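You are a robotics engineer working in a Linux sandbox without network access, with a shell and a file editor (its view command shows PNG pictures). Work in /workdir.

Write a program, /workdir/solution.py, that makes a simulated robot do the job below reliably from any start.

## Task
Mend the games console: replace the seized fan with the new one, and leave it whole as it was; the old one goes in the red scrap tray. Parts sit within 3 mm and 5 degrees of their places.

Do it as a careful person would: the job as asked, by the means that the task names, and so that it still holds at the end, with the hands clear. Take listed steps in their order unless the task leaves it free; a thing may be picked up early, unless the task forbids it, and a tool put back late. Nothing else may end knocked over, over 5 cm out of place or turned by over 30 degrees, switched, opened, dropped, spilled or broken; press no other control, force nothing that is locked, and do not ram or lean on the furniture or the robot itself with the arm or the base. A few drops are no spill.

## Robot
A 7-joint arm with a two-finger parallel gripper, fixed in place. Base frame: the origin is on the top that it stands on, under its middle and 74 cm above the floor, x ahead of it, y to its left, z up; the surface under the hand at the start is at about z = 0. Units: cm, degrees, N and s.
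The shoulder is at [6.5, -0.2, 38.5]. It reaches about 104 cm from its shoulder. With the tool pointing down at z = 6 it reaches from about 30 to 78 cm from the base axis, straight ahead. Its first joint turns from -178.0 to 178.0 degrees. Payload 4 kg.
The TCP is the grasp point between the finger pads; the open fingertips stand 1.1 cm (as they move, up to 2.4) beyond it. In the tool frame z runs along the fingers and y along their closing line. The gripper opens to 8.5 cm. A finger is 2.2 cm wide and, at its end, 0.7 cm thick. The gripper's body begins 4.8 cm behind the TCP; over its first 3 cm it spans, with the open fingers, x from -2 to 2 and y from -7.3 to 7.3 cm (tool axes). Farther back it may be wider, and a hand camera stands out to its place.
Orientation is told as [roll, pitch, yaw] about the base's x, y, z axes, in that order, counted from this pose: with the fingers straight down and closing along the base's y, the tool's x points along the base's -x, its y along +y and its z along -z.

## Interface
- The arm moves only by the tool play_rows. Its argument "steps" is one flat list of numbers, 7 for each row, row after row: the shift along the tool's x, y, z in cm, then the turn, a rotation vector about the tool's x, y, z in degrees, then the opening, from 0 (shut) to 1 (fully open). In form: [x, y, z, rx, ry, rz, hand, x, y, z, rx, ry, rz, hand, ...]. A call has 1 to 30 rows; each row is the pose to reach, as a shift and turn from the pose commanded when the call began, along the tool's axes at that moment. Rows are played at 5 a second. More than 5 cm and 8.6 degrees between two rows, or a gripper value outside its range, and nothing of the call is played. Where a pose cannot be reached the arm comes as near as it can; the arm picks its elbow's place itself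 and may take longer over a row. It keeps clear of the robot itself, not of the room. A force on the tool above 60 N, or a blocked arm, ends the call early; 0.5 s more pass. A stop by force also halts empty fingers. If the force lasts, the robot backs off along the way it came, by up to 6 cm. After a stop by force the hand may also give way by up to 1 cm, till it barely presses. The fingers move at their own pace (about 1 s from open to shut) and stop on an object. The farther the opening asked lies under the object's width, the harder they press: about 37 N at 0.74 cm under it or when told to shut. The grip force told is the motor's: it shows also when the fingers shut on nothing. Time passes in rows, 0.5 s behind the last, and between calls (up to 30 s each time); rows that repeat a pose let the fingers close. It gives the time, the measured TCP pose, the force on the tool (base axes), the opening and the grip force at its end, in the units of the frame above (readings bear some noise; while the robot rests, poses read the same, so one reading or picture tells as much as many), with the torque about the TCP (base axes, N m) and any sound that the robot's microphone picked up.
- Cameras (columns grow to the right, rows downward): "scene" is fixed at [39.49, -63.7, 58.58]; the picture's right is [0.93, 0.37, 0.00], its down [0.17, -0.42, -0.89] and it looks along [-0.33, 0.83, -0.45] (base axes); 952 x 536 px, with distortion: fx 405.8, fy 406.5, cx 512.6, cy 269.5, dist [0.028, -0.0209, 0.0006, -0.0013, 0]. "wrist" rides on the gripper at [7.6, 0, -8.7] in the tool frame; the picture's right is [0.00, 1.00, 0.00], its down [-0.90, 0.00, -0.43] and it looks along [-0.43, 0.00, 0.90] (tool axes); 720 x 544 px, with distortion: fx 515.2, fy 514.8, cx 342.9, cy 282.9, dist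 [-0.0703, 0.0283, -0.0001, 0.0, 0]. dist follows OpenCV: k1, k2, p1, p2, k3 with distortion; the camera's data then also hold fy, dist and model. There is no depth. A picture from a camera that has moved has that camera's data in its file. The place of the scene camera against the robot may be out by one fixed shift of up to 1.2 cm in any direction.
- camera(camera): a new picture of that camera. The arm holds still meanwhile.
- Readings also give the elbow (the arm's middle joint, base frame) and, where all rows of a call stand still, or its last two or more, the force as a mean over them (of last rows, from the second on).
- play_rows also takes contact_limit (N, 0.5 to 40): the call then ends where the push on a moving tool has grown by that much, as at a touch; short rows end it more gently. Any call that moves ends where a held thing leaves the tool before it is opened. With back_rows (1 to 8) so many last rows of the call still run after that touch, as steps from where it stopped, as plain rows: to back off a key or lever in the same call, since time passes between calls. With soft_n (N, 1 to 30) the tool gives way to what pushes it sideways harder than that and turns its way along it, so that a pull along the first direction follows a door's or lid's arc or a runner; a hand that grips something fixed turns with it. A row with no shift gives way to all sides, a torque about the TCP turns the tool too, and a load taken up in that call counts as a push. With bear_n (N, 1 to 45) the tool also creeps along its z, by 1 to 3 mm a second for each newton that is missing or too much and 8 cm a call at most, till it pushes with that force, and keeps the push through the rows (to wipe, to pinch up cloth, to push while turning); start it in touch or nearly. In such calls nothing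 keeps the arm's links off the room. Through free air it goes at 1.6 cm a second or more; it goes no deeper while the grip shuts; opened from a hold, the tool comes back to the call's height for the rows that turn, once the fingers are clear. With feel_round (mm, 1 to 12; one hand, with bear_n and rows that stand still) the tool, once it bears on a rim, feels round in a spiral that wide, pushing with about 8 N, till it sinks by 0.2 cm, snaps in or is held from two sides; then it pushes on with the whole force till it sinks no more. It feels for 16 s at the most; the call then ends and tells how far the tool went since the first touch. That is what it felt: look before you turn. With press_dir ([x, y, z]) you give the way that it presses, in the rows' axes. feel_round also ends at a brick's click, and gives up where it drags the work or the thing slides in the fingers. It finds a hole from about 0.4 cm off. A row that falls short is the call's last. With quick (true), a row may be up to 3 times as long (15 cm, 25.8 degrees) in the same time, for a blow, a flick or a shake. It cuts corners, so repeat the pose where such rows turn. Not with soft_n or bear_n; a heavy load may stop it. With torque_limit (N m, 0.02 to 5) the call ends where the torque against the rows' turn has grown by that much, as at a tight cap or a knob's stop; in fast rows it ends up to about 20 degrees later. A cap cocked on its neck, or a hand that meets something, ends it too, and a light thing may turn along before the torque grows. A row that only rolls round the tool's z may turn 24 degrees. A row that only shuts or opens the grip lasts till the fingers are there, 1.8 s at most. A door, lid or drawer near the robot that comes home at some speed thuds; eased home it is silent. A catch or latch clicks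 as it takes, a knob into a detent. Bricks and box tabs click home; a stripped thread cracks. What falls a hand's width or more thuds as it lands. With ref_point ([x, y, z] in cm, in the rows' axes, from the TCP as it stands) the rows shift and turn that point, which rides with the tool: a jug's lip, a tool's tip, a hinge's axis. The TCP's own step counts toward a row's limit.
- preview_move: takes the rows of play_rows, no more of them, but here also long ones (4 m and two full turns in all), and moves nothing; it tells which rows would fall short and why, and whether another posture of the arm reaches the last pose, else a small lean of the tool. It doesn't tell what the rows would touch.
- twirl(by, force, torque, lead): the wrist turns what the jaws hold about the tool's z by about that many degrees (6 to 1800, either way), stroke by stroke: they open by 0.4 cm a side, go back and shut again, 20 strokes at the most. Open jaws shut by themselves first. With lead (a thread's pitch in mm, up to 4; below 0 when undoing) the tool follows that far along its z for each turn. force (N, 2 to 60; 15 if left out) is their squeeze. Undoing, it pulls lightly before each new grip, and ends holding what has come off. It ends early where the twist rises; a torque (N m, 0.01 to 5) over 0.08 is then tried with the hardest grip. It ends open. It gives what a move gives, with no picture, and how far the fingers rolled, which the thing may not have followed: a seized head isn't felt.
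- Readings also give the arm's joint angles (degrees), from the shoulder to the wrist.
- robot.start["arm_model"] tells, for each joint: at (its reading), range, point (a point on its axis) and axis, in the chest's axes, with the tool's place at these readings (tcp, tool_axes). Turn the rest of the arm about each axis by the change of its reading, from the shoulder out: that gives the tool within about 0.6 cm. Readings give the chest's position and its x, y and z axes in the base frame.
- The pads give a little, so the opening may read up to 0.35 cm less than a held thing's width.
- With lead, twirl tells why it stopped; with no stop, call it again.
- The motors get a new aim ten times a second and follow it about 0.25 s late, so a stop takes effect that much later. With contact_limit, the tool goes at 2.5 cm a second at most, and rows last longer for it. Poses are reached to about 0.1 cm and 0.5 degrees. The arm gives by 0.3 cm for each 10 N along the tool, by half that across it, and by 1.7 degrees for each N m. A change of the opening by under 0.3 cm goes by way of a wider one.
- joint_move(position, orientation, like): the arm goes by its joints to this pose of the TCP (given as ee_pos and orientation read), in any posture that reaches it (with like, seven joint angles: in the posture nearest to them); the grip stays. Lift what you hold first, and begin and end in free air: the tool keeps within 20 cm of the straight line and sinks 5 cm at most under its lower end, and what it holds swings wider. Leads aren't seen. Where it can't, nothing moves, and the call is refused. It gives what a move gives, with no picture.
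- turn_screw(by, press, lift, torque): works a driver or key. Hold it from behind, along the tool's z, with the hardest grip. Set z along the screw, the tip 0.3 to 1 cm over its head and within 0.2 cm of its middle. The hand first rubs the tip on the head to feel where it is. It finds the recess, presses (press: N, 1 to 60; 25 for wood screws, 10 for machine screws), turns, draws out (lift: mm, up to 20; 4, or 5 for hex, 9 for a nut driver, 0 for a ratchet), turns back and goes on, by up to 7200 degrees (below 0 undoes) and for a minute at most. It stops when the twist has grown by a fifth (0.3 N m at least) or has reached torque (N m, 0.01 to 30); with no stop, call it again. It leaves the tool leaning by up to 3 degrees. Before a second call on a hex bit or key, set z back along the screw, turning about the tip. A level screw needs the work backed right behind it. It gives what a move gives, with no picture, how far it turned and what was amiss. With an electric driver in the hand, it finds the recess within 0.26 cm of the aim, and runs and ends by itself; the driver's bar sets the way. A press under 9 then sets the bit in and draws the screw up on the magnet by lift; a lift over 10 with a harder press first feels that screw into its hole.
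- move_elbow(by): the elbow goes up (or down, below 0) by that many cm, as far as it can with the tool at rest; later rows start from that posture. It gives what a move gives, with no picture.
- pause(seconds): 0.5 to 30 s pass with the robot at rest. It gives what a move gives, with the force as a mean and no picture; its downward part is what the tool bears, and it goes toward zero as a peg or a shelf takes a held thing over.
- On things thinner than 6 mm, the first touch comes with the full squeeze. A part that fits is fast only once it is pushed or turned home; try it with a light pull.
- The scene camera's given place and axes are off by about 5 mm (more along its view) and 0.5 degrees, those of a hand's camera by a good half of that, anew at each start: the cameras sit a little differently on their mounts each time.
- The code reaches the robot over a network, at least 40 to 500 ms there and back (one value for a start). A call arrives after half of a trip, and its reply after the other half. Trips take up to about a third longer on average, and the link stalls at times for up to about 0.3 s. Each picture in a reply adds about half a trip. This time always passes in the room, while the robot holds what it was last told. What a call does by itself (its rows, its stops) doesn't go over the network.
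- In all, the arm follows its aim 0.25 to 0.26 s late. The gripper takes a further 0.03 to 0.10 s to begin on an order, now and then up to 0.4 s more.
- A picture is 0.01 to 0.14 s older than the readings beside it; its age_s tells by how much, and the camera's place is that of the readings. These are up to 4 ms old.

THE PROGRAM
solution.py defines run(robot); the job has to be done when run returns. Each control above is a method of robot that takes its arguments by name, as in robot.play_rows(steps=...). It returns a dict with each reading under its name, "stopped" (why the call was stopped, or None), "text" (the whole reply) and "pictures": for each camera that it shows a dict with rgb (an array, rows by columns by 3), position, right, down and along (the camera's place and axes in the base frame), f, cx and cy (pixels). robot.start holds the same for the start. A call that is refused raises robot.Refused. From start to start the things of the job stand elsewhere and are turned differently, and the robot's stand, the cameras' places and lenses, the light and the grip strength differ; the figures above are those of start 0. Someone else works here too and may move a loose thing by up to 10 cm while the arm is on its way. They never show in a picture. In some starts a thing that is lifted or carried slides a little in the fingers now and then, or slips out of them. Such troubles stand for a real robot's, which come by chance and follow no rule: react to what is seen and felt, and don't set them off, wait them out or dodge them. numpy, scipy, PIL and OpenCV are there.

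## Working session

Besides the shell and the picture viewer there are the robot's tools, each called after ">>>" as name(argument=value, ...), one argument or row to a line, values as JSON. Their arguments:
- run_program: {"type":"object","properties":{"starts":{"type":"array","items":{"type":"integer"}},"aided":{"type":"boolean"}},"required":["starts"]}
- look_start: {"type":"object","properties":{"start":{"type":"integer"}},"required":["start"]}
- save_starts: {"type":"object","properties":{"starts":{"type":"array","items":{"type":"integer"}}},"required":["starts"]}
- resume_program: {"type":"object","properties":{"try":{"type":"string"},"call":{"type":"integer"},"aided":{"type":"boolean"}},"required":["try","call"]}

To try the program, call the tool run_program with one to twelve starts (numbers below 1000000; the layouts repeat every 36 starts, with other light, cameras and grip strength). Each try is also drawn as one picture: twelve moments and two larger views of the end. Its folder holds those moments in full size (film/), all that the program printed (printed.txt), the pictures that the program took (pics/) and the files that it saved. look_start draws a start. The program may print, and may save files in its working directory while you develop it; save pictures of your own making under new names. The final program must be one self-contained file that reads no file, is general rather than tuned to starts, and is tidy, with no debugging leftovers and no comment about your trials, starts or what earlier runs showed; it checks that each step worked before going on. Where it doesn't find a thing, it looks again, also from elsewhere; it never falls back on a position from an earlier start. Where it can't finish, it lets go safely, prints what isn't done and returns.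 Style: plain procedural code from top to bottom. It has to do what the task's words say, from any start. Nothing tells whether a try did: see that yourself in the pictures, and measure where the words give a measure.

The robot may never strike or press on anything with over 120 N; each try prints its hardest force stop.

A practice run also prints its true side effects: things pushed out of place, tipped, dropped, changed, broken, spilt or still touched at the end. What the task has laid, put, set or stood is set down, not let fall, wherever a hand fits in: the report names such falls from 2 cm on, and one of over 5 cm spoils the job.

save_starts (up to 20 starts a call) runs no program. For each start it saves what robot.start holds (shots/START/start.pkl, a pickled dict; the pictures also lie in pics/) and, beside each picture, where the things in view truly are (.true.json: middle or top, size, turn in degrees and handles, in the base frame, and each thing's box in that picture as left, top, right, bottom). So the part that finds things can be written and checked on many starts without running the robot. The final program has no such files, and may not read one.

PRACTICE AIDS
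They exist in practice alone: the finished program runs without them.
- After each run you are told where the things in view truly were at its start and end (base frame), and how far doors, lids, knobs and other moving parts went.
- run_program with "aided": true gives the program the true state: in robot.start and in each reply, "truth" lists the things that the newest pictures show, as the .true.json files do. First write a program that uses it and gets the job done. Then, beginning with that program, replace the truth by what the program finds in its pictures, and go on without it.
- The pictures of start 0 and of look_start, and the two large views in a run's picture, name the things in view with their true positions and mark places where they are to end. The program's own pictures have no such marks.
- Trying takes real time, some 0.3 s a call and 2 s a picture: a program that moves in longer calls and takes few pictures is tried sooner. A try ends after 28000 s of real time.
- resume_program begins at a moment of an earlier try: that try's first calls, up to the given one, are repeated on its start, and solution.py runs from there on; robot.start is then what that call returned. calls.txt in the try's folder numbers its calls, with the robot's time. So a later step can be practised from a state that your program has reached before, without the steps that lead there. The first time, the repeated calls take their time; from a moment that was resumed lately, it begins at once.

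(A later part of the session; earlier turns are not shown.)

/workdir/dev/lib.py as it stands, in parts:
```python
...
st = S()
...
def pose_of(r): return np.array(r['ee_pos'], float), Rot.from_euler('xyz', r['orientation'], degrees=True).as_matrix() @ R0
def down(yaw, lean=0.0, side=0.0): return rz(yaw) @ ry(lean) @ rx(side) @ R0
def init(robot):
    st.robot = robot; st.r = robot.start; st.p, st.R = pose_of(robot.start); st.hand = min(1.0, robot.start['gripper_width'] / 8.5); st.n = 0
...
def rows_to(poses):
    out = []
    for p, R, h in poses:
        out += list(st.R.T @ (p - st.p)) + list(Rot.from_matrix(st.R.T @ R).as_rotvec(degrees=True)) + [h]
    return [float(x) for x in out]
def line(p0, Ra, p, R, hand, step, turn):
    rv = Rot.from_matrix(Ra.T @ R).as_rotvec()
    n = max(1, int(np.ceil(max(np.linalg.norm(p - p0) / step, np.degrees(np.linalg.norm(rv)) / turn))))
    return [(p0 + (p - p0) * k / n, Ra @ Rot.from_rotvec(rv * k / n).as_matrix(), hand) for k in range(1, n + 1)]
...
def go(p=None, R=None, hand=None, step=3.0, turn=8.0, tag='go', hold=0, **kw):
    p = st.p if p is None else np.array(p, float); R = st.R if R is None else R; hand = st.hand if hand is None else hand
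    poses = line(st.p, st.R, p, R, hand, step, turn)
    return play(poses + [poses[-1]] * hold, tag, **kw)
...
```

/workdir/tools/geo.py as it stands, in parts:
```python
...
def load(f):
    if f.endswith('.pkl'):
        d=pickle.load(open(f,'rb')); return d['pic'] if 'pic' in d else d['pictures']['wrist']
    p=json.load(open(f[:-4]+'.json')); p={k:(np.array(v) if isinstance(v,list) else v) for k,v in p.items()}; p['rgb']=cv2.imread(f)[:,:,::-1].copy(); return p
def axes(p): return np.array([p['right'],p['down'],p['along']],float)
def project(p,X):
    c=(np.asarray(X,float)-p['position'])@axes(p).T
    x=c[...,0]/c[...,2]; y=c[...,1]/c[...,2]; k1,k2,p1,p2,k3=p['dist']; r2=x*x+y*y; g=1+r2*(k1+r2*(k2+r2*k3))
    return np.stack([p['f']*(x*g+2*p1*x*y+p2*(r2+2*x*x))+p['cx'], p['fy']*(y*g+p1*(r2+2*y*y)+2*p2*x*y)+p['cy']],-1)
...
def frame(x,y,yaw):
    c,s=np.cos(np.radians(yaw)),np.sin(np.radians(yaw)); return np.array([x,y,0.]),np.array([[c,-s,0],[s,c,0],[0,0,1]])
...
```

>>> resume_program(
  try="runs/010_start1",
  call=142,
  aided=true,
)

```text
start 1: the program crashed; ended at 225 s after 10 calls; force stops 0; side effects: con lid is still touched; picture: runs/011_start1/film.png
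truly, at the start (base frame, cm): new fan middle [26.0, 43.3, 2.0], turned 174.0 degrees; console lid middle [27.3, 68.0, 6.3], turned -90.0 degrees; red scrap tray top [36.3, 49.0, 0.4], turned -90.0 degrees; fan holder middle [23.3, 50.5, 0.9], turned -90.0 degrees
truly, at the end (base frame, cm): console lid middle [27.3, 68.0, 6.3], turned -90.0 degrees; seized fan middle [36.2, 49.0, 2.4], turned -90.0 degrees; red scrap tray top [36.3, 49.0, 0.4], turned -90.0 degrees; fan holder middle [23.3, 50.5, 0.9], turned -90.0 degrees; red scrap tray middle [36.3, 49.0, 1.3], turned -90.0 degrees; leaflet middle [55.1, 67.1, 13.3], turned -93.0 degrees
lid on t=215.2 [27.85, 68.15, 10.47] [-0.2, 0.0, -90.0] F [-0.6, 0.1, 0.4] T [0.04, -0.01, 0.02] w 3.4 28.5 stop stopped in row 20: the force on the tool changed by as much as was asked; the commanded pose now lies on the row's line, as far along as the tool got J [72.1, 76.5, 0.2, 26.1, -0.4, 77.4, 18.1]
     | stopped in row 20: the force on the tool changed by as much as was asked; the commanded pose now lies on the row's line, as far along as the tool got
   TRUTH console lid [27.3, 68.0, 6.4] -90.0 0 [3.3, 9.4]
press t=216.9 [27.86, 68.13, 10.46] [-0.2, 0.0, -90.0] F [-2.4, 0.8, 1.7] T [0.02, 0.03, 0.01] w 3.4 28.6 stop None J [72.1, 76.4, 0.2, 26.3, -0.4, 77.3, 18.1]
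     | mean force: [-1.9, 0.62, 1.73]
press t=218.2 [27.86, 68.13, 10.46] [-0.2, 0.0, -90.0] F [-1.9, -0.6, 4.7] T [0.04, 0.0, 0.0] w 3.4 29.0 stop None J [72.1, 76.5, 0.2, 26.1, -0.4, 77.4, 18.1]
     | mean force: [-1.99, -0.33, 3.89]
press t=219.6 [27.86, 68.15, 10.45] [-0.2, 0.0, -90.0] F [-2.4, -1.5, 5.9] T [-0.02, 0.02, 0.06] w 3.4 28.7 stop None J [72.1, 76.6, 0.2, 26.0, -0.4, 77.5, 18.1]
     | mean force: [-2.29, -1.58, 6.36]
press t=220.9 [27.86, 68.15, 10.45] [-0.2, 0.0, -90.0] F [-0.8, -1.0, 8.3] T [-0.09, 0.05, 0.02] w 3.4 29.1 stop None J [72.1, 76.5, 0.2, 26.2, -0.4, 77.4, 18.1]
     | mean force: [-1.49, -1.01, 8.24]
press t=222.2 [27.86, 68.16, 10.44] [-0.2, 0.0, -90.0] F [-1.9, -1.3, 9.7] T [-0.09, 0.1, 0.06] w 3.4 28.8 stop None J [72.1, 76.6, 0.2, 26.1, -0.4, 77.4, 18.1]
     | mean force: [-1.54, -1.39, 9.33]
press t=223.6 [27.82, 68.13, 10.34] [-0.2, -0.1, -90.0] F [-3.6, -6.9, 12.6] T [-0.36, 0.17, -0.04] w 3.4 29.1 stop None J [72.1, 76.7, 0.2, 26.0, -0.4, 77.5, 18.1]
     | mean force: [-3.73, -6.08, 12.14]
     | heard: snap
press t=224.9 [27.82, 68.13, 10.33] [-0.2, 0.0, -90.0] F [-3.4, -4.8, 12.2] T [-0.07, 0.07, 0.05] w 3.4 29.1 stop None J [72.1, 76.6, 0.2, 26.2, -0.4, 77.3, 18.1]
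     | mean force: [-3.67, -5.59, 13.15]
   TRUTH console lid [27.3, 68.0, 6.3] -90.0 0 [3.2, 9.3]
Traceback (most recent call last):
  File "solution.py", line 60, in run
    p = st.p.copy(); p[2] = st.r['ee_pos'][2]
                            ~~~~^^^^^^^^^^
KeyError: 'ee_pos'
```

```bash
cd /workdir; python3 - <<'E'
import sys,glob,pickle,json; sys.path.insert(0,'/workdir/tools')
from geo import *
from scipy.spatial.transform import Rotation as Rot
R0=np.diag([-1.,1,-1])
d=pickle.load(open('runs/009_start1/g0.pkl','rb')); print({k:v for k,v in d['r'].items() if k!='truth'})
np.set_printoptions(precision=3,suppress=True,linewidth=150)
for s in range(0,36,6):
    d=pickle.load(open(f'shots/{s}/start.pkl','rb')); p=d['pictures']['wrist']
    R=Rot.from_euler('xyz',d['orientation'],degrees=True).as_matrix()@R0
    print(s,R.T@(p['position']-d['ee_pos']),(axes(p)@R).ravel(),p['cx'],p['cy'],p['dist'])
print('layout: console, dist | fan u v z yaw tilt J7 | base in console frame')
for s in range(36):
    th={}
    for c in ('scene','wrist'):
        for t in json.load(open(f'shots/{s}/pics/000_{c}.true.json'))['things']:
            if 'centre' in t: th[t['name']]=t
    L=th['console lid']; o,R=frame(*L['centre'][:2],L['yaw']); f=th['new fan']
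    q=R.T@(np.array(f['centre'])-o); az=np.degrees(np.arctan2(f['centre'][1],f['centre'][0]-6))
    print(s,'%.1f'%np.hypot(o[0]-6,o[1]),'|',q,(f['yaw']-L['yaw']+180)%360-180,f['tilt'],'J7 %.0f'%((f['yaw']-az+360)%360-180),'|',(R.T@(np.array([6,0,0])-o))[:2].round(0))
E
```

```text
{'stopped': None, 'text': 'taken', 'taken': ''}
0 [ 7.68  0.02 -8.68] [ 0.001  1.     0.002 -0.903  0.001 -0.43  -0.43  -0.001  0.903] 342.9 282.9 [-0.07   0.028 -0.     0.     0.   ]
6 [ 7.64  0.04 -8.66] [ 0.001  1.    -0.002 -0.903 -0.    -0.43  -0.43   0.002  0.903] 342.9 282.9 [-0.07   0.028 -0.     0.     0.   ]
12 [ 7.64 -0.06 -8.67] [ 0.002  1.    -0.    -0.902  0.002 -0.431 -0.431  0.001  0.902] 342.9 282.9 [-0.07   0.028 -0.     0.     0.   ]
18 [ 7.65 -0.05 -8.66] [-0.001  1.     0.    -0.902 -0.    -0.431 -0.431 -0.001  0.902] 342.9 282.9 [-0.07   0.028 -0.     0.     0.   ]
24 [ 7.57  0.03 -8.68] [ 0.001  1.    -0.001 -0.903  0.    -0.429 -0.429  0.001  0.903] 342.9 282.9 [-0.07   0.028 -0.     0.     0.   ]
30 [ 7.61 -0.03 -8.66] [ 0.     1.     0.002 -0.903  0.001 -0.43  -0.43  -0.001  0.903] 342.9 282.9 [-0.07   0.028 -0.     0.     0.   ]
layout: console, dist | fan u v z yaw tilt J7 | base in console frame
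0 60.2 | [-6.9  9.7  2. ] 104.0 0 J7 126 | [ 58. -16.]
1 71.3 | [24.7 -1.3  2. ] -96.0 0 J7 -71 | [ 68. -21.]
2 65.9 | [20.8 -8.7  2.4] 67.0 14 J7 85 | [ 62. -22.]
3 60.2 | [26.9  8.8  2. ] 40.0 0 J7 79 | [ 58. -16.]
4 60.2 | [ 10.5 -12.9   2. ] -47.0 0 J7 -43 | [ 58. -16.]
5 65.1 | [27.  -0.5  2. ] 160.0 0 J7 -176 | [ 63. -16.]
6 66.5 | [ 10.2 -11.9   2. ] -94.0 0 J7 -84 | [ 63. -21.]
7 71.3 | [14.3 -2.9  2.4] -147.0 14 J7 -128 | [ 68. -21.]
8 71.3 | [28.3  3.6  2. ] -119.0 0 J7 -87 | [ 68. -21.]
9 65.1 | [30.6 -8.2  2. ] 62.0 0 J7 76 | [ 63. -16.]
10 65.1 | [  3.5 -11.7   2. ] -115.0 0 J7 -111 | [ 63. -16.]
11 69.9 | [25.2 -9.2  0.6] 47.0 90 J7 56 | [ 68. -16.]
12 71.3 | [13.6 -5.7  2.4] -101.0 12 J7 -85 | [ 68. -21.]
13 72.3 | [ 22.  -14.2   2. ] -85.0 0 J7 -69 | [ 67. -27.]
14 66.5 | [  3.5 -14.4   2. ] 63.0 0 J7 70 | [ 63. -21.]
15 66.5 | [ 21.5 -10.    0.6] -50.0 90 J7 -35 | [ 63. -21.]
16 66.5 | [20.8 -7.8  2.4] 3.0 15 J7 21 | [ 63. -21.]
17 72.5 | [30.688  0.707  2.   ] 163.0 0 J7 -165 | [ 69. -23.]
18 63.1 | [14.001 -7.495  2.4  ] -45.0 14 J7 -26 | [ 59. -23.]
19 72.5 | [29.416 -5.515  2.   ] -106.0 0 J7 -82 | [ 69. -23.]
20 69.9 | [  8.8 -12.7   2. ] 78.0 0 J7 81 | [ 68. -16.]
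21 72.5 | [28.496 -5.02   2.   ] 130.0 0 J7 154 | [ 69. -23.]
22 65.1 | [28.6 -2.6  2. ] 97.0 0 J7 119 | [ 63. -16.]
23 61.8 | [20.9 -9.4  2. ] 125.0 0 J7 143 | [ 58. -21.]
24 57.1 | [ -1.2 -12.9   2. ] -29.0 0 J7 -20 | [ 53. -21.]
25 61.8 | [ 11.6 -12.9   2. ] 39.0 0 J7 49 | [ 58. -21.]
26 71.3 | [26.3 -1.   2. ] -173.0 0 J7 -147 | [ 68. -21.]
27 69.9 | [ 15.7 -12.8   2. ] 31.0 0 J7 35 | [ 68. -16.]
28 69.9 | [ 20.7 -12.1   2.4] -71.0 13 J7 -66 | [ 68. -16.]
29 69.9 | [23.8 -5.8  2. ] -24.0 0 J7 -11 | [ 68. -16.]
30 66.5 | [ 13.  -10.1   2. ] 108.0 0 J7 121 | [ 63. -21.]
31 71.3 | [22.5  1.4  0.6] -100.0 90 J7 -73 | [ 68. -21.]
32 69.9 | [23.1  0.5  1. ] -105.0 99 J7 -84 | [ 68. -16.]
33 65.9 | [ 15.  -12.3   2. ] 145.0 0 J7 157 | [ 62. -22.]
34 66.5 | [28.  -0.8  2. ] 73.0 0 J7 103 | [ 63. -21.]
35 65.1 | [24.  -7.5  2. ] 122.0 0 J7 135 | [ 63. -16.]
```

```bash
cd /workdir; cat > dev/e7.py <<'E'
def run(robot):
    init(robot)
    np.set_printoptions(precision=3,suppress=True,linewidth=150)
    C = np.array([27.3, 68.0, 0])
    def rel(tag):
        p, R = pose_of(st.r)
        pic = st.robot.camera(camera='wrist')['pictures']['wrist']
        A = np.array([pic['right'], pic['down'], pic['along']])
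        print('   REL', tag, R.T @ (pic['position'] - p), (A @ R).ravel()[[0, 2, 7, 3]], 'err', p - st.p, Rot.from_matrix(R @ st.R.T).as_rotvec(degrees=True), pic['position'])
    for yaw in (0, -60, -120):
        go([20, 55, 20], down(yaw)); rel('a')
        go(hold=1); rel('b')
        st.r = robot.pause(seconds=0.5); rel('c')
        go(st.p + [0.03, 0, 0]); rel('d')
        go(st.p + [0.03, 0, 0]); rel('e')
    for tgt, R in (([20, 55, 8], down(-120, 35)), ([30, 80, 8], down(-120)), ([20, 55, 20], down(60)), ([20, 55, 20], down(50, -55))):
        r = robot.preview_move(steps=rows_to([(np.array(tgt, float), R, 1.0)]))
        print(r)
E
cat dev/lib.py dev/e7.py > solution.py
```

```text
(no output)
```

>>> run_program(
  starts=[1],
  aided=true,
)

```text
start 1: the program ran to its end; ended at 27 s after 34 calls; force stops 0; side effects: none; picture: runs/012_start1/film.png
truly, at the start (base frame, cm): new fan middle [26.0, 43.3, 2.0], turned 174.0 degrees; console lid middle [27.3, 68.0, 6.3], turned -90.0 degrees; red scrap tray top [36.3, 49.0, 0.4], turned -90.0 degrees; fan holder middle [23.3, 50.5, 0.9], turned -90.0 degrees
truly, at the end (base frame, cm): new fan middle [26.0, 43.3, 2.0], turned 174.0 degrees; console lid middle [27.3, 68.0, 6.3], turned -90.0 degrees; red scrap tray top [36.3, 49.0, 0.4], turned -90.0 degrees; fan holder middle [23.3, 50.5, 0.9], turned -90.0 degrees; red scrap tray middle [36.3, 49.0, 1.3], turned -90.0 degrees; leaflet middle [55.1, 67.1, 13.3], turned -93.0 degrees; peg holder middle [27.6, 21.5, 1.2], turned -90.0 degrees; ball top middle [33.2, 21.5, 3.0], turned -90.0 degrees
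: [0.0, 26.5]}, {'name': 'peg holder', 'centre': [27.6, 21.5, 1.2], 'size': [5.2, 16.4, 2.4], 'yaw': -90.0, 'tilt': 0, 'foot_top_z': [0.0, 2.4]}, {'name': 'ball top', 'centre': [33.2, 21.5, 3.0], 'size': [3.5, 3.5, 3.3], 'yaw': -90.0, 'tilt': 0, 'foot_top_z': [1.4, 4.7]}], 'pictures': {}}
{'stopped': None, 'text': 'every row is in reach', 'every row is in reach': '', 'truth': [{'name': 'new fan', 'centre': [26.0, 43.3, 2.0], 'size': [1.2, 4.0, 4.0], 'yaw': 174.0, 'tilt': 0, 'foot_top_z': [0.0, 4.0]}, {'name': 'console lid', 'centre': [27.3, 68.0, 6.3], 'size': [17.6, 13.6, 6.1], 'yaw': -90.0, 'tilt': 0, 'foot_top_z': [3.2, 9.3]}, {'name': 'red scrap tray', 'top': [36.3, 49.0, 0.4], 'size': [10.0, 8.0], 'yaw': -90.0}, {'name': 'fan holder', 'centre': [23.3, 50.5, 0.9], 'size': [6.0, 7.2, 1.8], 'yaw': -90.0, 'tilt': 0, 'foot_top_z': [0.0, 1.8]}, {'name': 'red scrap tray', 'centre': [36.3, 49.0, 1.3], 'size': [11.0, 9.0, 2.5], 'yaw': -90.0, 'tilt': 0, 'foot_top_z': [0.0, 2.5]}, {'name': 'leaflet', 'centre': [55.1, 67.1, 13.3], 'size': [42.0, 19.3, 26.5], 'yaw': -93.0, 'tilt': 0, 'foot_top_z': [0.0, 26.5]}, {'name': 'peg holder', 'centre': [27.6, 21.5, 1.2], 'size': [5.2, 16.4, 2.4], 'yaw': -90.0, 'tilt': 0, 'foot_top_z': [0.0, 2.4]}, {'name': 'ball top', 'centre': [33.2, 21.5, 3.0], 'size': [3.5, 3.5, 3.3], 'yaw': -90.0, 'tilt': 0, 'foot_top_z': [1.4, 4.7]}], 'pictures': {}}
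{'stopped': None, 'text': 'every row is in reach', 'every row is in reach': '', 'truth': [{'name': 'new fan', 'centre': [26.0, 43.3, 2.0], 'size': [1.2, 4.0, 4.0], 'yaw': 174.0, 'tilt': 0, 'foot_top_z': [0.0, 4.0]}, {'name': 'console lid', 'centre': [27.3, 68.0, 6.3], 'size': [17.6, 13.6, 6.1], 'yaw': -90.0, 'tilt': 0, 'foot_top_z': [3.2, 9.3]}, {'name': 'red scrap tray', 'top': [36.3, 49.0, 0.4], 'size': [10.0, 8.0], 'yaw': -90.0}, {'name': 'fan holder', 'centre': [23.3, 50.5, 0.9], 'size': [6.0, 7.2, 1.8], 'yaw': -90.0, 'tilt': 0, 'foot_top_z': [0.0, 1.8]}, {'name': 'red scrap tray', 'centre': [36.3, 49.0, 1.3], 'size': [11.0, 9.0, 2.5], 'yaw': -90.0, 'tilt': 0, 'foot_top_z': [0.0, 2.5]}, {'name': 'leaflet', 'centre': [55.1, 67.1, 13.3], 'size': [42.0, 19.3, 26.5], 'yaw': -93.0, 'tilt': 0, 'foot_top_z': [0.0, 26.5]}, {'name': 'peg holder', 'centre': [27.6, 21.5, 1.2], 'size': [5.2, 16.4, 2.4], 'yaw': -90.0, 'tilt': 0, 'foot_top_z': [0.0, 2.4]}, {'name': 'ball top', 'centre': [33.2, 21.5, 3.0], 'size': [3.5, 3.5, 3.3], 'yaw': -90.0, 'tilt': 0, 'foot_top_z': [1.4, 4.7]}], 'pictures': {}}
```

```bash
cd /workdir; R=$(ls -d runs/*_start1* | tail -1); grep REL $R/printed.txt
```

```text
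   REL a [ 7.635 -0.005 -8.667] [-0.    -0.003  0.002 -0.902] err [-0.06 -0.2   0.12] [-0.1  0.1  0. ] [12.32 54.81 28.8 ]
   REL b [ 7.61  0.   -8.65] [ 0.    -0.001  0.001 -0.902] err [-0.1  -0.2   0.16] [0. 0. 0.] [12.29 54.8  28.81]
   REL c [ 7.61  0.   -8.65] [ 0.    -0.001  0.001 -0.902] err [-0.1  -0.2   0.16] [0. 0. 0.] [12.29 54.8  28.81]
   REL d [ 7.57 -0.01 -8.66] [-0.    -0.001  0.001 -0.902] err [-0.07 -0.12  0.03] [0. 0. 0.] [12.39 54.87 28.69]
   REL e [ 7.56 -0.01 -8.65] [-0.    -0.001  0.001 -0.902] err [-0.11 -0.12  0.05] [0. 0. 0.] [12.39 54.87 28.7 ]
   REL a [ 7.611  0.059 -8.727] [-0.001  0.001 -0.001 -0.903] err [ 0.04 -0.01  0.01] [ 0.137 -0.037 -0.   ] [16.28 61.59 28.75]
   REL b [ 7.62   0.049 -8.677] [-0.    -0.001  0.001 -0.903] err [ 0.04 -0.02  0.04] [ 0.087  0.05  -0.   ] [16.28 61.59 28.73]
   REL c [ 7.62   0.049 -8.677] [-0.    -0.001  0.001 -0.903] err [ 0.04 -0.02  0.04] [ 0.087  0.05  -0.   ] [16.28 61.59 28.73]
   REL d [ 7.62   0.049 -8.677] [-0.    -0.001  0.001 -0.903] err [ 0.01 -0.02  0.04] [ 0.087  0.05  -0.   ] [16.28 61.59 28.73]
   REL e [ 7.625  0.04  -8.677] [-0.    -0.001  0.001 -0.903] err [-0.02 -0.02  0.04] [ 0.087  0.05  -0.   ] [16.27 61.59 28.73]
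   REL a [ 7.657  0.08  -8.694] [ 0.001 -0.     0.001 -0.904] err [ 0.09 -0.03  0.03] [-0.036  0.137 -0.1  ] [24.02 61.56 28.71]
   REL b [ 7.656  0.045 -8.63 ] [ 0.    -0.     0.001 -0.903] err [ 0.14 -0.03  0.1 ] [0.05  0.087 0.   ] [24.02 61.57 28.73]
   REL c [ 7.656  0.045 -8.63 ] [ 0.    -0.     0.001 -0.903] err [ 0.14 -0.03  0.1 ] [0.05  0.087 0.   ] [24.02 61.57 28.73]
   REL d [ 7.656  0.045 -8.63 ] [ 0.    -0.     0.    -0.903] err [ 0.11 -0.03  0.1 ] [0.05  0.087 0.   ] [24.02 61.57 28.73]
   REL e [ 7.656  0.045 -8.62 ] [ 0.    -0.     0.    -0.903] err [ 0.08 -0.03  0.1 ] [0.05  0.087 0.   ] [24.02 61.57 28.72]
```

```bash
cd /workdir; grep -v REL runs/012_start1/printed.txt | grep "^{" | cut -c1-330; sed -n '107,143p' runs/010_start1/calls.txt | tr '\n' ';'; cat > dev/e8.py <<'E'
def q(*a, **k):
    import io, contextlib
    with contextlib.redirect_stdout(io.StringIO()): return go(*a, **k)
def trial(P, top, bottom, offs, lim=4):
    for du, dv, dy in offs:
        p = P + [dv, -du, 0]
        q([p[0], p[1], top], down(-90 + dy), hold=1)
        r0 = st.r
        r = q([p[0], p[1], bottom], step=0.3, contact_limit=lim)
        print('off', (du, dv, dy), 'before %.2f %.2f' % (P[1] - r0['ee_pos'][1], r0['ee_pos'][0] - P[0]), 'after %.2f %.2f z %.2f' % (P[1] - r['ee_pos'][1], r['ee_pos'][0] - P[0], r['ee_pos'][2]), r['orientation'], r['contact_force'], r['gripper_width'], [l for l in r['text'].split('\n') if 'heard' in l])
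        q([st.p[0], st.p[1], top], step=1)
def run(robot):
    init(robot); st.hand = 0
    C = np.array([27.3, 68.0, 0])
    offs = [(0, 0, 0), (0.1, 0, 0), (-0.1, 0, 0), (0, 0.1, 0), (0, -0.1, 0), (0.2, 0, 0), (-0.2, 0, 0), (0, 0.2, 0), (0, -0.2, 0), (0, 0, 2), (0.3, 0, 0), (-0.3, 0, 0), (0, 0.3, 0), (0, -0.3, 0), (0, 0, -4), (0.45, 0, 0), (0, 0.45, 0), (0, 0, 0)]
    w = robot.start['gripper_width']
    if w > 3.8: trial(C + [0, -6.2, 0], 8.5, 5.5, offs)
    elif w < 1: trial(C + [0, 0.0, 0], 9.8, 7.6, offs)
    else: trial(C + [0.5, -0.0, 0], 12, 9.6, offs)
E
cat dev/lib.py dev/e8.py > solution.py
```

```text
{'stopped': None, 'text': 'every row is in reach', 'every row is in reach': '', 'truth': [{'name': 'new fan', 'centre': [26.0, 43.3, 2.0], 'size': [1.2, 4.0, 4.0], 'yaw': 174.0, 'tilt': 0, 'foot_top_z': [0.0, 4.0]}, {'name': 'console lid', 'centre': [27.3, 68.0, 6.3], 'size': [17.6, 13.6, 6.1], 'yaw': -90.0, 'tilt': 0, 'foot_top
{'stopped': None, 'text': 'would fall short: row 1 (row 1: joint 4 at its end (1 is at the shoulder); short by 11.0 cm and 0.0 degrees; no clear posture reaches the last pose from here)', 'would fall short': 'row 1 (row 1: joint 4 at its end (1 is at the shoulder); short by 11.0 cm and 0.0 degrees; no clear posture reaches the l
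{'stopped': None, 'text': 'every row is in reach', 'every row is in reach': '', 'truth': [{'name': 'new fan', 'centre': [26.0, 43.3, 2.0], 'size': [1.2, 4.0, 4.0], 'yaw': 174.0, 'tilt': 0, 'foot_top_z': [0.0, 4.0]}, {'name': 'console lid', 'centre': [27.3, 68.0, 6.3], 'size': [17.6, 13.6, 6.1], 'yaw': -90.0, 'tilt': 0, 'foot_top
{'stopped': None, 'text': 'every row is in reach', 'every row is in reach': '', 'truth': [{'name': 'new fan', 'centre': [26.0, 43.3, 2.0], 'size': [1.2, 4.0, 4.0], 'yaw': 174.0, 'tilt': 0, 'foot_top_z': [0.0, 4.0]}, {'name': 'console lid', 'centre': [27.3, 68.0, 6.3], 'size': [17.6, 13.6, 6.1], 'yaw': -90.0, 'tilt': 0, 'foot_top
107 162.2 s play_rows;108 164.7 s play_rows;109 164.9 s camera;110 166.6 s play_rows;111 168.7 s play_rows;112 169.0 s camera;113 172.4 s play_rows;114 173.6 s play_rows;115 173.8 s camera;116 176.7 s play_rows;117 176.9 s camera;118 178.6 s play_rows;119 179.7 s play_rows;120 179.9 s camera;121 180.2 s camera;122 182.7 s play_rows;123 185.2 s play_rows;124 187.0 s play_rows;125 189.3 s play_rows;126 189.5 s camera;127 192.3 s play_rows;128 193.5 s play_rows;129 193.7 s camera;130 195.9 s play_rows;131 196.2 s camera;132 197.8 s play_rows;133 198.9 s play_rows;134 199.2 s camera;135 199.5 s camera;136 201.8 s play_rows;137 203.9 s play_rows;138 205.6 s play_rows;139 208.2 s play_rows;140 210.4 s play_rows;141 210.7 s camera;142 211.0 s camera;143 212.8 s play_rows;
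```

>>> resume_program(
  try="runs/010_start1",
  call=114,
)

```text
start 1: the program ran to its end; ended at 249 s after 54 calls; force stops 0; side effects: con fan is still touched; picture: runs/013_start1/film.png
truly, at the start (base frame, cm): new fan middle [26.0, 43.3, 2.0], turned 174.0 degrees; console lid middle [27.3, 68.0, 6.3], turned -90.0 degrees; red scrap tray top [36.3, 49.0, 0.4], turned -90.0 degrees; fan holder middle [23.3, 50.5, 0.9], turned -90.0 degrees
truly, at the end (base frame, cm): new fan middle [27.3, 61.8, 5.8], turned -90.0 degrees; steel shield middle [8.0, 50.1, 1.3], turned -90.0 degrees; console lid middle [6.5, 68.1, 3.1], turned -90.0 degrees; seized fan middle [36.2, 49.0, 2.4], turned -90.0 degrees; red scrap tray top [36.3, 49.0, 0.4], turned -90.0 degrees; fan holder middle [23.3, 50.5, 0.9], turned -90.0 degrees; red scrap tray middle [36.3, 49.0, 1.3], turned -90.0 degrees; leaflet middle [55.1, 67.1, 13.3], turned -93.0 degrees
off (0, 0, 0) before -0.08 0.03 after -0.06 0.04 z 7.86 [0.0, 0.1, -89.9] [-1.2, -0.2, 0.4] 4.0 []
off (0.1, 0, 0) before 0.00 0.01 after 0.03 -0.01 z 6.07 [-0.3, 0.0, -89.9] [0.4, -1.1, -0.3] 4.0 []
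off (-0.1, 0, 0) before -0.08 -0.07 after -0.29 0.05 z 7.96 [-0.1, 0.2, -89.9] [0.4, 0.7, 0.3] 4.0 []
off (0, 0.1, 0) before 0.12 0.19 after 0.09 0.05 z 6.08 [0.1, 0.0, -90.0] [-0.1, 1.6, 0.9] 4.0 []
off (0, -0.1, 0) before 0.10 -0.10 after 0.04 -0.04 z 6.06 [0.2, -0.3, -90.0] [1.3, 0.9, 0.3] 4.0 []
off (0.2, 0, 0) before 0.31 0.03 after 0.14 -0.05 z 6.05 [0.0, 0.3, -90.3] [0.7, -0.4, -0.1] 4.0 []
off (-0.2, 0, 0) before -0.15 -0.04 after -0.05 -0.05 z 7.85 [-0.1, -0.3, -89.8] [0.3, -0.7, 0.6] 4.0 []
off (0, 0.2, 0) before -0.05 0.19 after -0.08 0.28 z 7.97 [-0.1, -0.2, -90.2] [-0.2, -1.2, 0.1] 4.0 []
off (0, -0.2, 0) before 0.03 -0.26 after 0.04 -0.27 z 7.99 [0.3, 0.0, -89.7] [-0.2, -0.6, 0.3] 4.0 []
off (0, 0, 2) before -0.06 0.01 after 0.09 0.06 z 7.75 [-0.4, 0.1, -88.3] [0.6, 0.4, -0.3] 4.0 []
off (0.3, 0, 0) before 0.14 0.02 after 0.16 -0.05 z 6.09 [0.3, 0.3, -89.8] [-0.9, 1.2, -0.5] 4.0 []
off (-0.3, 0, 0) before -0.26 0.10 after -0.35 0.06 z 7.96 [-0.1, 0.0, -89.8] [0.0, 0.2, 1.1] 4.0 []
off (0, 0.3, 0) before 0.12 0.29 after 0.05 0.22 z 7.94 [-0.1, -0.1, -90.3] [0.2, 0.8, 0.9] 4.0 []
off (0, -0.3, 0) before 0.00 -0.29 after 0.01 -0.37 z 7.94 [-0.1, -0.1, -89.8] [0.5, -0.6, 0.3] 4.0 []
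off (0, 0, -4) before 0.06 0.08 after 0.05 0.06 z 7.85 [-0.1, -0.1, -94.3] [-0.5, -1.4, 0.0] 4.0 []
off (0.45, 0, 0) before 0.44 0.09 after 0.35 0.09 z 7.96 [0.2, 0.1, -89.7] [-0.1, -0.4, -0.2] 4.0 []
off (0, 0.45, 0) before 0.11 0.34 after 0.01 0.37 z 7.96 [0.2, 0.0, -90.2] [0.0, 0.0, 0.4] 4.0 []
off (0, 0, 0) before 0.08 -0.05 after 0.04 -0.04 z 6.06 [0.2, 0.0, -90.2] [0.3, 0.1, 0.4] 4.0 []
```

>>> resume_program(
  try="runs/010_start1",
  call=128,
)

```text
start 1: the program ran to its end; ended at 272 s after 54 calls; force stops 0; side effects: con shield is still touched; picture: runs/014_start1/film.png
truly, at the start (base frame, cm): new fan middle [26.0, 43.3, 2.0], turned 174.0 degrees; console lid middle [27.3, 68.0, 6.3], turned -90.0 degrees; red scrap tray top [36.3, 49.0, 0.4], turned -90.0 degrees; fan holder middle [23.3, 50.5, 0.9], turned -90.0 degrees
truly, at the end (base frame, cm): new fan middle [27.3, 61.8, 3.4], turned -90.0 degrees; steel shield middle [27.3, 68.0, 7.4], turned -90.0 degrees; console lid middle [6.5, 68.1, 3.1], turned -90.0 degrees; seized fan middle [36.2, 49.0, 2.4], turned -90.0 degrees; red scrap tray top [36.3, 49.0, 0.4], turned -90.0 degrees; fan holder middle [23.3, 50.5, 0.9], turned -90.0 degrees; red scrap tray middle [36.3, 49.0, 1.3], turned -90.0 degrees; leaflet middle [55.1, 67.1, 13.3], turned -93.0 degrees
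off (0, 0, 0) before -0.04 -0.03 after 0.03 -0.02 z 8.69 [-0.2, -0.1, -90.0] [-1.2, 0.1, -0.7] 0.2 []
off (0.1, 0, 0) before 0.01 0.02 after 0.03 0.02 z 8.24 [0.1, 0.0, -90.0] [0.3, -1.4, -0.1] 0.2 []
off (-0.1, 0, 0) before -0.12 0.11 after -0.20 0.01 z 8.92 [0.1, 0.1, -90.0] [0.3, 0.4, 0.2] 0.2 []
off (0, 0.1, 0) before 0.03 0.03 after 0.04 0.01 z 8.22 [0.1, 0.0, -90.0] [0.3, 0.4, 1.4] 0.2 []
off (0, -0.1, 0) before 0.01 -0.04 after 0.04 -0.06 z 8.23 [0.1, 0.0, -90.0] [-1.1, -0.3, 0.6] 0.2 []
off (0.2, 0, 0) before 0.15 0.01 after 0.03 -0.04 z 8.25 [0.1, 0.0, -90.0] [0.5, 0.0, 0.3] 0.2 []
off (-0.2, 0, 0) before -0.11 0.01 after 0.01 0.09 z 8.77 [-0.2, -0.2, -90.0] [0.0, -1.0, -0.2] 0.2 []
off (0, 0.2, 0) before -0.07 0.19 after -0.22 0.13 z 8.93 [0.2, 0.2, -90.0] [0.0, 0.9, 1.2] 0.2 []
off (0, -0.2, 0) before 0.03 -0.17 after 0.06 -0.06 z 8.21 [-0.2, -0.1, -90.0] [2.3, 0.0, 0.3] 0.2 []
off (0, 0, 2) before 0.14 -0.13 after 0.07 -0.17 z 8.88 [-0.3, 0.0, -88.2] [-0.4, -0.1, -0.4] 0.2 []
off (0.3, 0, 0) before 0.28 0.07 after 0.16 0.03 z 8.25 [0.1, 0.2, -89.7] [0.5, 1.1, -0.4] 0.2 []
off (-0.3, 0, 0) before -0.14 0.03 after -0.22 0.07 z 8.93 [0.1, -0.2, -90.0] [0.2, -0.1, -0.8] 0.2 []
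off (0, 0.3, 0) before 0.09 0.27 after -0.09 0.29 z 8.93 [0.1, -0.2, -90.0] [0.6, 0.1, 0.7] 0.2 []
off (0, -0.3, 0) before 0.20 -0.37 after 0.13 -0.34 z 8.92 [-0.1, 0.1, -90.0] [1.3, 0.3, -0.5] 0.2 []
off (0, 0, -4) before 0.12 -0.05 after -0.05 0.10 z 8.84 [-0.2, 0.4, -93.6] [0.5, -0.5, 0.6] 0.2 []
off (0.45, 0, 0) before 0.52 -0.11 after 0.49 -0.06 z 8.92 [0.2, 0.0, -90.5] [0.3, -0.6, 0.6] 0.2 []
off (0, 0.45, 0) before 0.08 0.46 after -0.04 0.44 z 8.92 [0.2, 0.0, -90.0] [0.9, -0.7, 0.6] 0.2 []
off (0, 0, 0) before 0.13 -0.05 after 0.05 -0.02 z 8.23 [-0.1, -0.3, -90.0] [-0.6, -0.3, -0.3] 0.2 []
```

>>> resume_program(
  try="runs/010_start1",
  call=143,
)

```text
start 1: the program ran to its end; ended at 292 s after 54 calls; force stops 0; side effects: con lid is still touched; picture: runs/015_start1/film.png
truly, at the start (base frame, cm): new fan middle [26.0, 43.3, 2.0], turned 174.0 degrees; console lid middle [27.3, 68.0, 6.3], turned -90.0 degrees; red scrap tray top [36.3, 49.0, 0.4], turned -90.0 degrees; fan holder middle [23.3, 50.5, 0.9], turned -90.0 degrees
truly, at the end (base frame, cm): console lid middle [27.3, 67.8, 7.8], turned -90.0 degrees; seized fan middle [36.2, 49.0, 2.4], turned -90.0 degrees; red scrap tray top [36.3, 49.0, 0.4], turned -90.0 degrees; fan holder middle [23.3, 50.5, 0.9], turned -90.0 degrees; red scrap tray middle [36.3, 49.0, 1.3], turned -90.0 degrees; leaflet middle [55.1, 67.1, 13.3], turned -93.0 degrees
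off (0, 0, 0) before -0.09 0.02 after -0.16 -0.03 z 10.46 [-0.2, 0.0, -90.0] [-1.0, 0.1, 0.1] 3.4 []
off (0.1, 0, 0) before 0.20 -0.06 after 0.01 -0.01 z 10.56 [0.2, 0.7, -89.9] [0.6, 2.9, -1.2] 3.4 []
off (-0.1, 0, 0) before 0.01 0.05 after -0.02 0.02 z 11.02 [-0.1, -0.8, -89.9] [0.5, -0.1, -1.1] 3.4 []
off (0, 0.1, 0) before 0.04 0.03 after -0.01 0.13 z 10.71 [-0.5, 0.3, -90.0] [-2.0, 1.6, -1.3] 3.4 []
off (0, -0.1, 0) before 0.06 -0.06 after -0.05 -0.07 z 10.51 [0.4, 0.1, -89.9] [0.6, 2.1, 0.3] 3.4 []
off (0.2, 0, 0) before 0.28 -0.04 after 0.28 -0.10 z 10.95 [0.2, -0.4, -90.0] [0.4, 0.5, -1.3] 3.4 []
off (-0.2, 0, 0) before -0.05 0.08 after -0.13 0.01 z 10.49 [0.0, -0.1, -89.9] [0.2, -0.4, -0.4] 3.4 []
off (0, 0.2, 0) before -0.04 0.26 after -0.07 0.25 z 10.86 [-0.4, 0.1, -90.3] [-0.5, -0.1, 0.3] 3.4 []
off (0, -0.2, 0) before 0.02 -0.14 after -0.02 -0.12 z 10.55 [0.6, 0.2, -89.9] [1.5, 0.7, 1.2] 3.4 []
off (0, 0, 2) before 0.05 -0.02 after 0.03 -0.03 z 10.98 [-0.4, 0.1, -88.1] [-0.2, 1.2, -1.1] 3.4 []
off (0.3, 0, 0) before 0.32 -0.10 after 0.06 -0.04 z 10.63 [0.3, 0.7, -90.1] [0.6, 2.4, -0.9] 3.4 []
off (-0.3, 0, 0) before 0.00 -0.06 after -0.17 0.03 z 10.49 [0.0, -0.9, -90.0] [0.3, -0.7, 0.9] 3.4 []
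off (0, 0.3, 0) before 0.11 0.21 after 0.13 0.20 z 10.93 [-0.2, 0.0, -89.9] [-0.7, 0.8, -0.1] 3.4 []
off (0, -0.3, 0) before 0.00 -0.17 after -0.02 -0.12 z 10.54 [0.6, 0.1, -90.0] [1.7, 1.8, -1.1] 3.4 []
off (0, 0, -4) before 0.04 -0.11 after 0.03 -0.11 z 10.99 [-0.3, -0.2, -93.9] [0.3, -0.5, -0.7] 3.4 []
off (0.45, 0, 0) before 0.41 0.00 after 0.41 0.08 z 10.81 [0.0, 0.5, -90.2] [-0.4, 0.1, -0.1] 3.4 []
off (0, 0.45, 0) before 0.00 0.42 after -0.03 0.44 z 10.91 [-0.3, -0.5, -89.8] [1.0, 0.2, -1.1] 3.4 []
off (0, 0, 0) before 0.06 -0.11 after -0.06 -0.01 z 10.50 [0.1, 0.0, -90.0] [-0.5, 0.8, 2.2] 3.4 []
```

```bash
cd /workdir; cat > dev/e9.py <<'E'
def q(*a, **k):
    import io, contextlib
    with contextlib.redirect_stdout(io.StringIO()): return go(*a, **k)
def show(tag, P, r):
    print('   ', tag, '%.2f %.2f z %.2f' % (P[1] - r['ee_pos'][1], r['ee_pos'][0] - P[0], r['ee_pos'][2]), r['orientation'], r['contact_force'], r['gripper_width'], 't', r['clock'], [l[:150] for l in r['text'].split('\n') if not l.startswith(('clock', 'ee_pos', 'orientation', 'contact_force', 'wrist_torque', 'gripper_width', 'grip_force', 'joint', 'elbow', 'chest', 'mean', 'stopped in row'))])
def trial(P, top, bottom, offs, name, **kw):
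    print(kw)
    for du, dv, dy in offs:
        p = P + [dv, -du, 0]
        q([p[0], p[1], top], down(-90 + dy), hold=1)
        r = q([p[0], p[1], bottom], step=0.3, contact_limit=3)
        show(str((du, dv, dy)), P, r)
        r = st.robot.play_rows(steps=[0.0] * 7 * 12, **kw); st.p, st.R = pose_of(r)
        show('        then', P, r)
        q([st.p[0], st.p[1], top], step=1)
        r = st.robot.camera(camera='wrist')
        t = [t for t in r['truth'] if t['name'] == name][0]
        print('         in hand', np.round(np.array(t['centre']) - st.r['ee_pos'], 2), t['yaw'], t['tilt'])
def run(robot):
    init(robot); st.hand = 0
    C = np.array([27.3, 68.0, 0])
    offs = [(-0.15, 0, 0), (0, 0.25, 0), (0.35, -0.2, 0)]
    w = robot.start['gripper_width']
    for kw in (dict(bear_n=8, soft_n=1), dict(bear_n=8, feel_round=4)):
        if w > 3.8: trial(C + [0, -6.2, 0], 8.5, 5.5, offs, 'new fan', **kw)
        elif w < 1: trial(C + [0, 0.0, 0], 9.8, 7.6, offs, 'steel shield', **kw)
        else: trial(C + [0.5, -0.0, 0], 12, 9.6, offs, 'console lid', **kw)
E
cat dev/lib.py dev/e9.py > solution.py
```

```text
(no output)
```

>>> resume_program(
  try="runs/010_start1",
  call=114,
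  aided=true,
)

```text
start 1: the program ran to its end; ended at 252 s after 30 calls; force stops 0; side effects: con fan is still touched; picture: runs/016_start1/film.png
truly, at the start (base frame, cm): new fan middle [26.0, 43.3, 2.0], turned 174.0 degrees; console lid middle [27.3, 68.0, 6.3], turned -90.0 degrees; red scrap tray top [36.3, 49.0, 0.4], turned -90.0 degrees; fan holder middle [23.3, 50.5, 0.9], turned -90.0 degrees
truly, at the end (base frame, cm): new fan middle [25.9, 61.0, 5.3], turned -90.0 degrees; steel shield middle [8.0, 50.1, 1.3], turned -90.0 degrees; console lid middle [6.5, 68.1, 3.1], turned -90.0 degrees; seized fan middle [36.2, 49.0, 2.4], turned -90.0 degrees; red scrap tray top [36.3, 49.0, 0.4], turned -90.0 degrees; fan holder middle [23.3, 50.5, 0.9], turned -90.0 degrees; red scrap tray middle [36.3, 49.0, 1.3], turned -90.0 degrees; leaflet middle [55.1, 67.1, 13.3], turned -93.0 degrees
{'bear_n': 8, 'soft_n': 1}
    (-0.15, 0, 0) -0.33 0.05 z 7.95 [0.1, 0.1, -89.9] [-1.2, 0.1, 0.8] 4.0 t 176.2 []
            then -0.40 0.07 z 7.97 [0.2, 0.3, -89.9] [0.3, -1.1, 6.4] 4.0 t 179.3 []
         in hand [ 0.01  0.08 -2.66] -90.0 0
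    (0, 0.25, 0) 0.16 0.10 z 7.84 [-0.2, -0.4, -89.9] [-2.0, 0.6, 0.1] 4.0 t 183.0 []
            then 0.09 0.04 z 6.05 [0.1, 0.0, -90.1] [-0.5, 0.0, 7.5] 4.0 t 186.1 []
         in hand [ 0.01  0.05 -2.6 ] -90.0 0
    (0.35, -0.2, 0) 0.42 -0.32 z 7.97 [0.0, -0.3, -90.0] [0.0, 0.7, 0.5] 4.0 t 190.2 []
            then 0.30 -0.30 z 7.97 [0.1, -0.3, -90.0] [-0.4, 0.2, 8.0] 4.0 t 193.3 []
         in hand [-0.03  0.01 -2.64] -90.0 0
{'bear_n': 8, 'feel_round': 4}
    (-0.15, 0, 0) 0.09 -0.02 z 6.66 [-0.4, -0.4, -90.1] [1.2, -0.2, 0.2] 4.0 t 197.6 []
            then 0.08 -0.09 z 6.06 [0.6, 0.8, -90.3] [7.9, -7.0, 7.1] 4.0 t 215.4 ['the tool went since the first touch: [-0.05, -0.05, 0.0]']
         in hand [ 0.04  0.1  -2.68] -90.0 1
    (0, 0.25, 0) -0.33 -0.64 z 7.94 [-0.4, 0.4, -89.8] [-0.5, -0.4, 0.1] 4.0 t 219.4 []
            then -0.45 -0.67 z 7.94 [-0.9, 0.7, -89.8] [-0.4, -0.6, 9.3] 4.0 t 236.7 ['the tool went since the first touch: [-0.06, 0.07, -0.02]']
         in hand [-0.09  0.04 -2.64] -90.0 1
    (0.35, -0.2, 0) 0.73 -0.14 z 7.96 [0.2, 0.0, -89.9] [0.6, -0.5, 1.7] 4.0 t 240.3 []
            then 0.69 -1.18 z 7.94 [0.5, -0.3, -90.3] [1.3, -1.7, 9.1] 4.0 t 251.0 ['the tool went since the first touch: [-1.06, 0.01, 0.0]']
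         in hand [-0.05  0.01 -2.64] -90.0 1
```

>>> resume_program(
  try="runs/010_start1",
  call=128,
  aided=true,
)

```text
start 1: the program ran to its end; ended at 277 s after 30 calls; force stops 0; side effects: con shield is still touched; picture: runs/017_start1/film.png
truly, at the start (base frame, cm): new fan middle [26.0, 43.3, 2.0], turned 174.0 degrees; console lid middle [27.3, 68.0, 6.3], turned -90.0 degrees; red scrap tray top [36.3, 49.0, 0.4], turned -90.0 degrees; fan holder middle [23.3, 50.5, 0.9], turned -90.0 degrees
truly, at the end (base frame, cm): new fan middle [27.3, 61.8, 3.4], turned -90.0 degrees; steel shield middle [27.2, 67.7, 7.4], turned -89.0 degrees; console lid middle [6.5, 68.1, 3.1], turned -90.0 degrees; seized fan middle [36.2, 49.0, 2.4], turned -90.0 degrees; red scrap tray top [36.3, 49.0, 0.4], turned -90.0 degrees; fan holder middle [23.3, 50.5, 0.9], turned -90.0 degrees; red scrap tray middle [36.3, 49.0, 1.3], turned -90.0 degrees; leaflet middle [55.1, 67.1, 13.3], turned -93.0 degrees
{'bear_n': 8, 'soft_n': 1}
    (-0.15, 0, 0) -0.28 -0.08 z 8.93 [-0.2, 0.0, -90.1] [-1.2, 0.4, 0.7] 0.2 t 196.0 []
            then -0.34 -0.06 z 8.94 [0.0, 0.4, -90.1] [0.2, -1.1, 5.5] 0.2 t 199.1 []
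         in hand [-0.02  0.1  -2.37] -90.0 0
    (0, 0.25, 0) 0.08 0.22 z 8.93 [0.1, -0.3, -90.0] [0.3, 0.0, 0.1] 0.2 t 202.9 []
            then 0.08 0.22 z 8.92 [0.2, 0.1, -90.0] [-0.1, -1.6, 7.4] 0.2 t 206.1 []
         in hand [-0.05  0.02 -2.43] -90.0 0
    (0.35, -0.2, 0) 0.63 -0.22 z 8.96 [0.1, -0.5, -90.0] [-0.4, -0.7, -1.5] 0.2 t 209.9 []
            then 0.48 -0.17 z 8.90 [0.2, 0.4, -90.1] [-0.5, -1.1, 7.0] 0.2 t 213.1 []
         in hand [-0.01  0.09 -2.4 ] -90.0 0
{'bear_n': 8, 'feel_round': 4}
    (-0.15, 0, 0) 0.15 -0.12 z 8.92 [-0.1, -0.6, -89.7] [-0.3, -0.4, -1.3] 0.2 t 216.7 []
            then 0.01 -0.08 z 8.08 [0.0, -1.1, -90.1] [-1.7, -11.3, 12.0] 0.2 t 234.4 ['the tool went since the first touch: [0.0, 0.14, -0.13]']
         in hand [ 0.02 -0.09 -2.3 ] -90.0 0
    (0, 0.25, 0) -0.26 0.30 z 8.84 [0.2, 0.3, -90.1] [-0.4, 0.3, -0.5] 0.2 t 238.5 []
            then 0.06 -0.05 z 8.10 [0.2, -0.3, -90.0] [-0.1, 0.4, -0.1] 0.2 t 252.2 ['the tool went since the first touch: [-0.38, -0.34, -0.7]']
         in hand [ 0.02  0.08 -2.26] -90.0 0
    (0.35, -0.2, 0) 0.28 -0.18 z 8.76 [0.0, 0.0, -90.0] [0.8, 0.0, -0.1] 0.2 t 256.7 []
            then 0.16 -0.07 z 8.01 [0.1, 0.0, -89.7] [2.1, 3.4, 3.7] 0.2 t 275.1 ['the tool went since the first touch: [0.01, 0.01, -0.11]']
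         in hand [-0.05  0.01 -2.14] -89.0 0
```

>>> resume_program(
  try="runs/010_start1",
  call=143,
  aided=true,
)

```text
start 1: the program ran to its end; ended at 264 s after 30 calls; force stops 0; side effects: con lid is still touched; picture: runs/018_start1/film.png
truly, at the start (base frame, cm): new fan middle [26.0, 43.3, 2.0], turned 174.0 degrees; console lid middle [27.3, 68.0, 6.3], turned -90.0 degrees; red scrap tray top [36.3, 49.0, 0.4], turned -90.0 degrees; fan holder middle [23.3, 50.5, 0.9], turned -90.0 degrees
truly, at the end (base frame, cm): new fan middle [27.3, 61.8, 3.4], turned -90.0 degrees; console lid middle [27.3, 67.8, 8.0], turned -90.0 degrees; seized fan middle [36.2, 49.0, 2.4], turned -90.0 degrees; red scrap tray top [36.3, 49.0, 0.4], turned -90.0 degrees; fan holder middle [23.3, 50.5, 0.9], turned -90.0 degrees; red scrap tray middle [36.3, 49.0, 1.3], turned -90.0 degrees; leaflet middle [55.1, 67.1, 13.3], turned -93.0 degrees
{'bear_n': 8, 'soft_n': 1}
    (-0.15, 0, 0) -0.18 -0.01 z 10.46 [-0.2, -0.1, -90.0] [-1.3, -1.1, 0.5] 3.4 t 215.7 []
            then -0.18 -0.02 z 10.44 [-0.1, 0.0, -90.0] [0.1, -1.4, 7.3] 3.4 t 218.8 []
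         in hand [-0.52 -0.17 -4.05] -90.0 1
    (0, 0.25, 0) 0.25 0.23 z 11.02 [-0.2, -0.5, -90.0] [-0.4, 0.1, -2.2] 3.4 t 222.8 []
            then -0.08 0.42 z 10.71 [-1.8, -0.1, -89.0] [2.2, 4.4, 5.4] 3.4 t 225.9 []
         in hand [-0.6  -0.17 -4.09] -89.0 1
    (0.35, -0.2, 0) 0.50 -0.33 z 10.94 [0.1, -0.2, -90.2] [0.5, 1.5, -1.1] 3.4 t 230.1 []
            then 0.48 -0.02 z 10.29 [0.2, -0.3, -89.7] [-0.6, -1.4, 6.7] 3.4 t 233.3 []
         in hand [-0.45 -0.13 -4.09] -90.0 0
{'bear_n': 8, 'feel_round': 4}
    (-0.15, 0, 0) -0.13 -0.02 z 10.48 [-0.1, -0.2, -89.9] [0.5, 0.0, 0.3] 3.4 t 238.6 []
            then -0.14 -0.02 z 10.34 [0.2, -0.5, -89.9] [0.1, -2.7, -2.6] 3.4 t 243.1 ['the tool went since the first touch: [0.02, 0.01, -0.1]', 'heard: snap']
         in hand [-0.54 -0.16 -4.17] -90.0 0
    (0, 0.25, 0) 0.02 0.26 z 10.90 [-0.1, -0.3, -89.9] [-0.5, -0.6, -1.1] 3.4 t 248.5 []
            then -0.15 0.00 z 10.30 [0.3, -0.4, -90.2] [-0.8, -1.4, 1.1] 3.4 t 252.8 ['the tool went since the first touch: [-0.27, 0.12, -0.52]', 'heard: snap']
         in hand [-0.49 -0.2  -4.05] -90.0 0
    (0.35, -0.2, 0) 0.26 -0.13 z 10.85 [0.1, -0.2, -90.1] [1.0, -0.4, -1.3] 3.4 t 257.5 []
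            then -0.15 -0.01 z 10.33 [0.3, -0.2, -90.1] [2.0, 2.7, -3.4] 3.4 t 262.8 ['the tool went since the first touch: [0.05, 0.27, -0.47]', 'heard: snap']
         in hand [-0.48 -0.23 -4.1 ] -90.0 0
```

```bash
cd /workdir; cat > tools/hand.py <<'E'
import sys,pickle,itertools; sys.path.insert(0,'/workdir/tools')
from geo import *
from scipy.spatial.transform import Rotation as Rot
R0=np.diag([-1.,1,-1])
def boxes(w):
    tip=np.interp(w,[0,1.7,3.4,4,5.5,6,8.5],[2.4,2.4,2.3,2.25,2.0,1.9,1.1]); h=w/2
    B=[]
    for s in (-1,1):
        B+=[(-1.1,1.1,s*h,s*(h+0.75),tip-3.75,tip),(-1.1,1.1,s*h,s*(h+1.5),tip-3.75,tip-1.6),(-1.4,1.4,s*h,s*(h+2.6),tip-6.2,tip-3.75),(-2,2,0,s*(h*0.55+5.0),-9,tip-5.4)]
    B+=[(-3.8,3.8,-4.3,4.3,-13,-6.5),(-4.7,4.7,-4.7,4.7,-24,-12),(6,10.4,-1.7,1.7,-12.3,-8),(-6.5,-3.5,-2.2,2.2,-13,-8.5),(3,8.5,-4.8,4.8,-18,-13.5)]
    return B
def draw(im,p,T,w,sc):
    for b in boxes(w):
        c=np.array(list(itertools.product(b[0:2],b[2:4],b[4:6])))
        X=c@T[1].T+T[0]
        if ((X-p['position'])@p['along']).min()<2.5: continue
        q=project(p,X)*sc
        for i in range(8):
            for k in (1,2,4):
                if not i&k: cv2.line(im,tuple(q[i].round().astype(int)),tuple(q[i|k].round().astype(int)),(0,0,255),1)
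ims=[]
for s in (28,17,21,34):
    d=pickle.load(open(f'shots/{s}/start.pkl','rb')); p=d['pictures']['scene']
    T=(np.array(d['ee_pos']),R0); im=(255*(p['rgb'][:,:,::-1]/255.)**0.6).astype(np.uint8); im=cv2.resize(im,None,fx=1.2,fy=1.2); draw(im,p,T,8.5,1.2)
    c=(project(p,T[0]+[0,0,8])*1.2).astype(int); x0=max(0,c[0]-230); y0=min(max(0,c[1]-240),im.shape[0]-480); ims.append(im[y0:y0+480,x0:x0+460])
top=np.hstack(ims)
ims=[]
for f,w in (('runs/005_start1/f0.pkl',0),('runs/009_start1/g2.pkl',4.0),('runs/009_start1/h0.pkl',8.5)):
    p=load(f); A=axes(p); M=np.array([[0,1,0],[-.9028,0,-.43],[-.43,0,.9028]]); R=A.T@M; t=p['position']-R@[7.62,0,-8.67]
    im=(255*(p['rgb'][:,:,::-1]/255.)**0.5).astype(np.uint8); draw(im,p,(t,R),w,1); ims.append(cv2.resize(im,(613,463),interpolation=cv2.INTER_AREA))
b=np.hstack(ims); cv2.imwrite('view/m.png',np.vstack([top[:,:1839],b]))
E
python3 tools/hand.py
```

```text
(no output)
```

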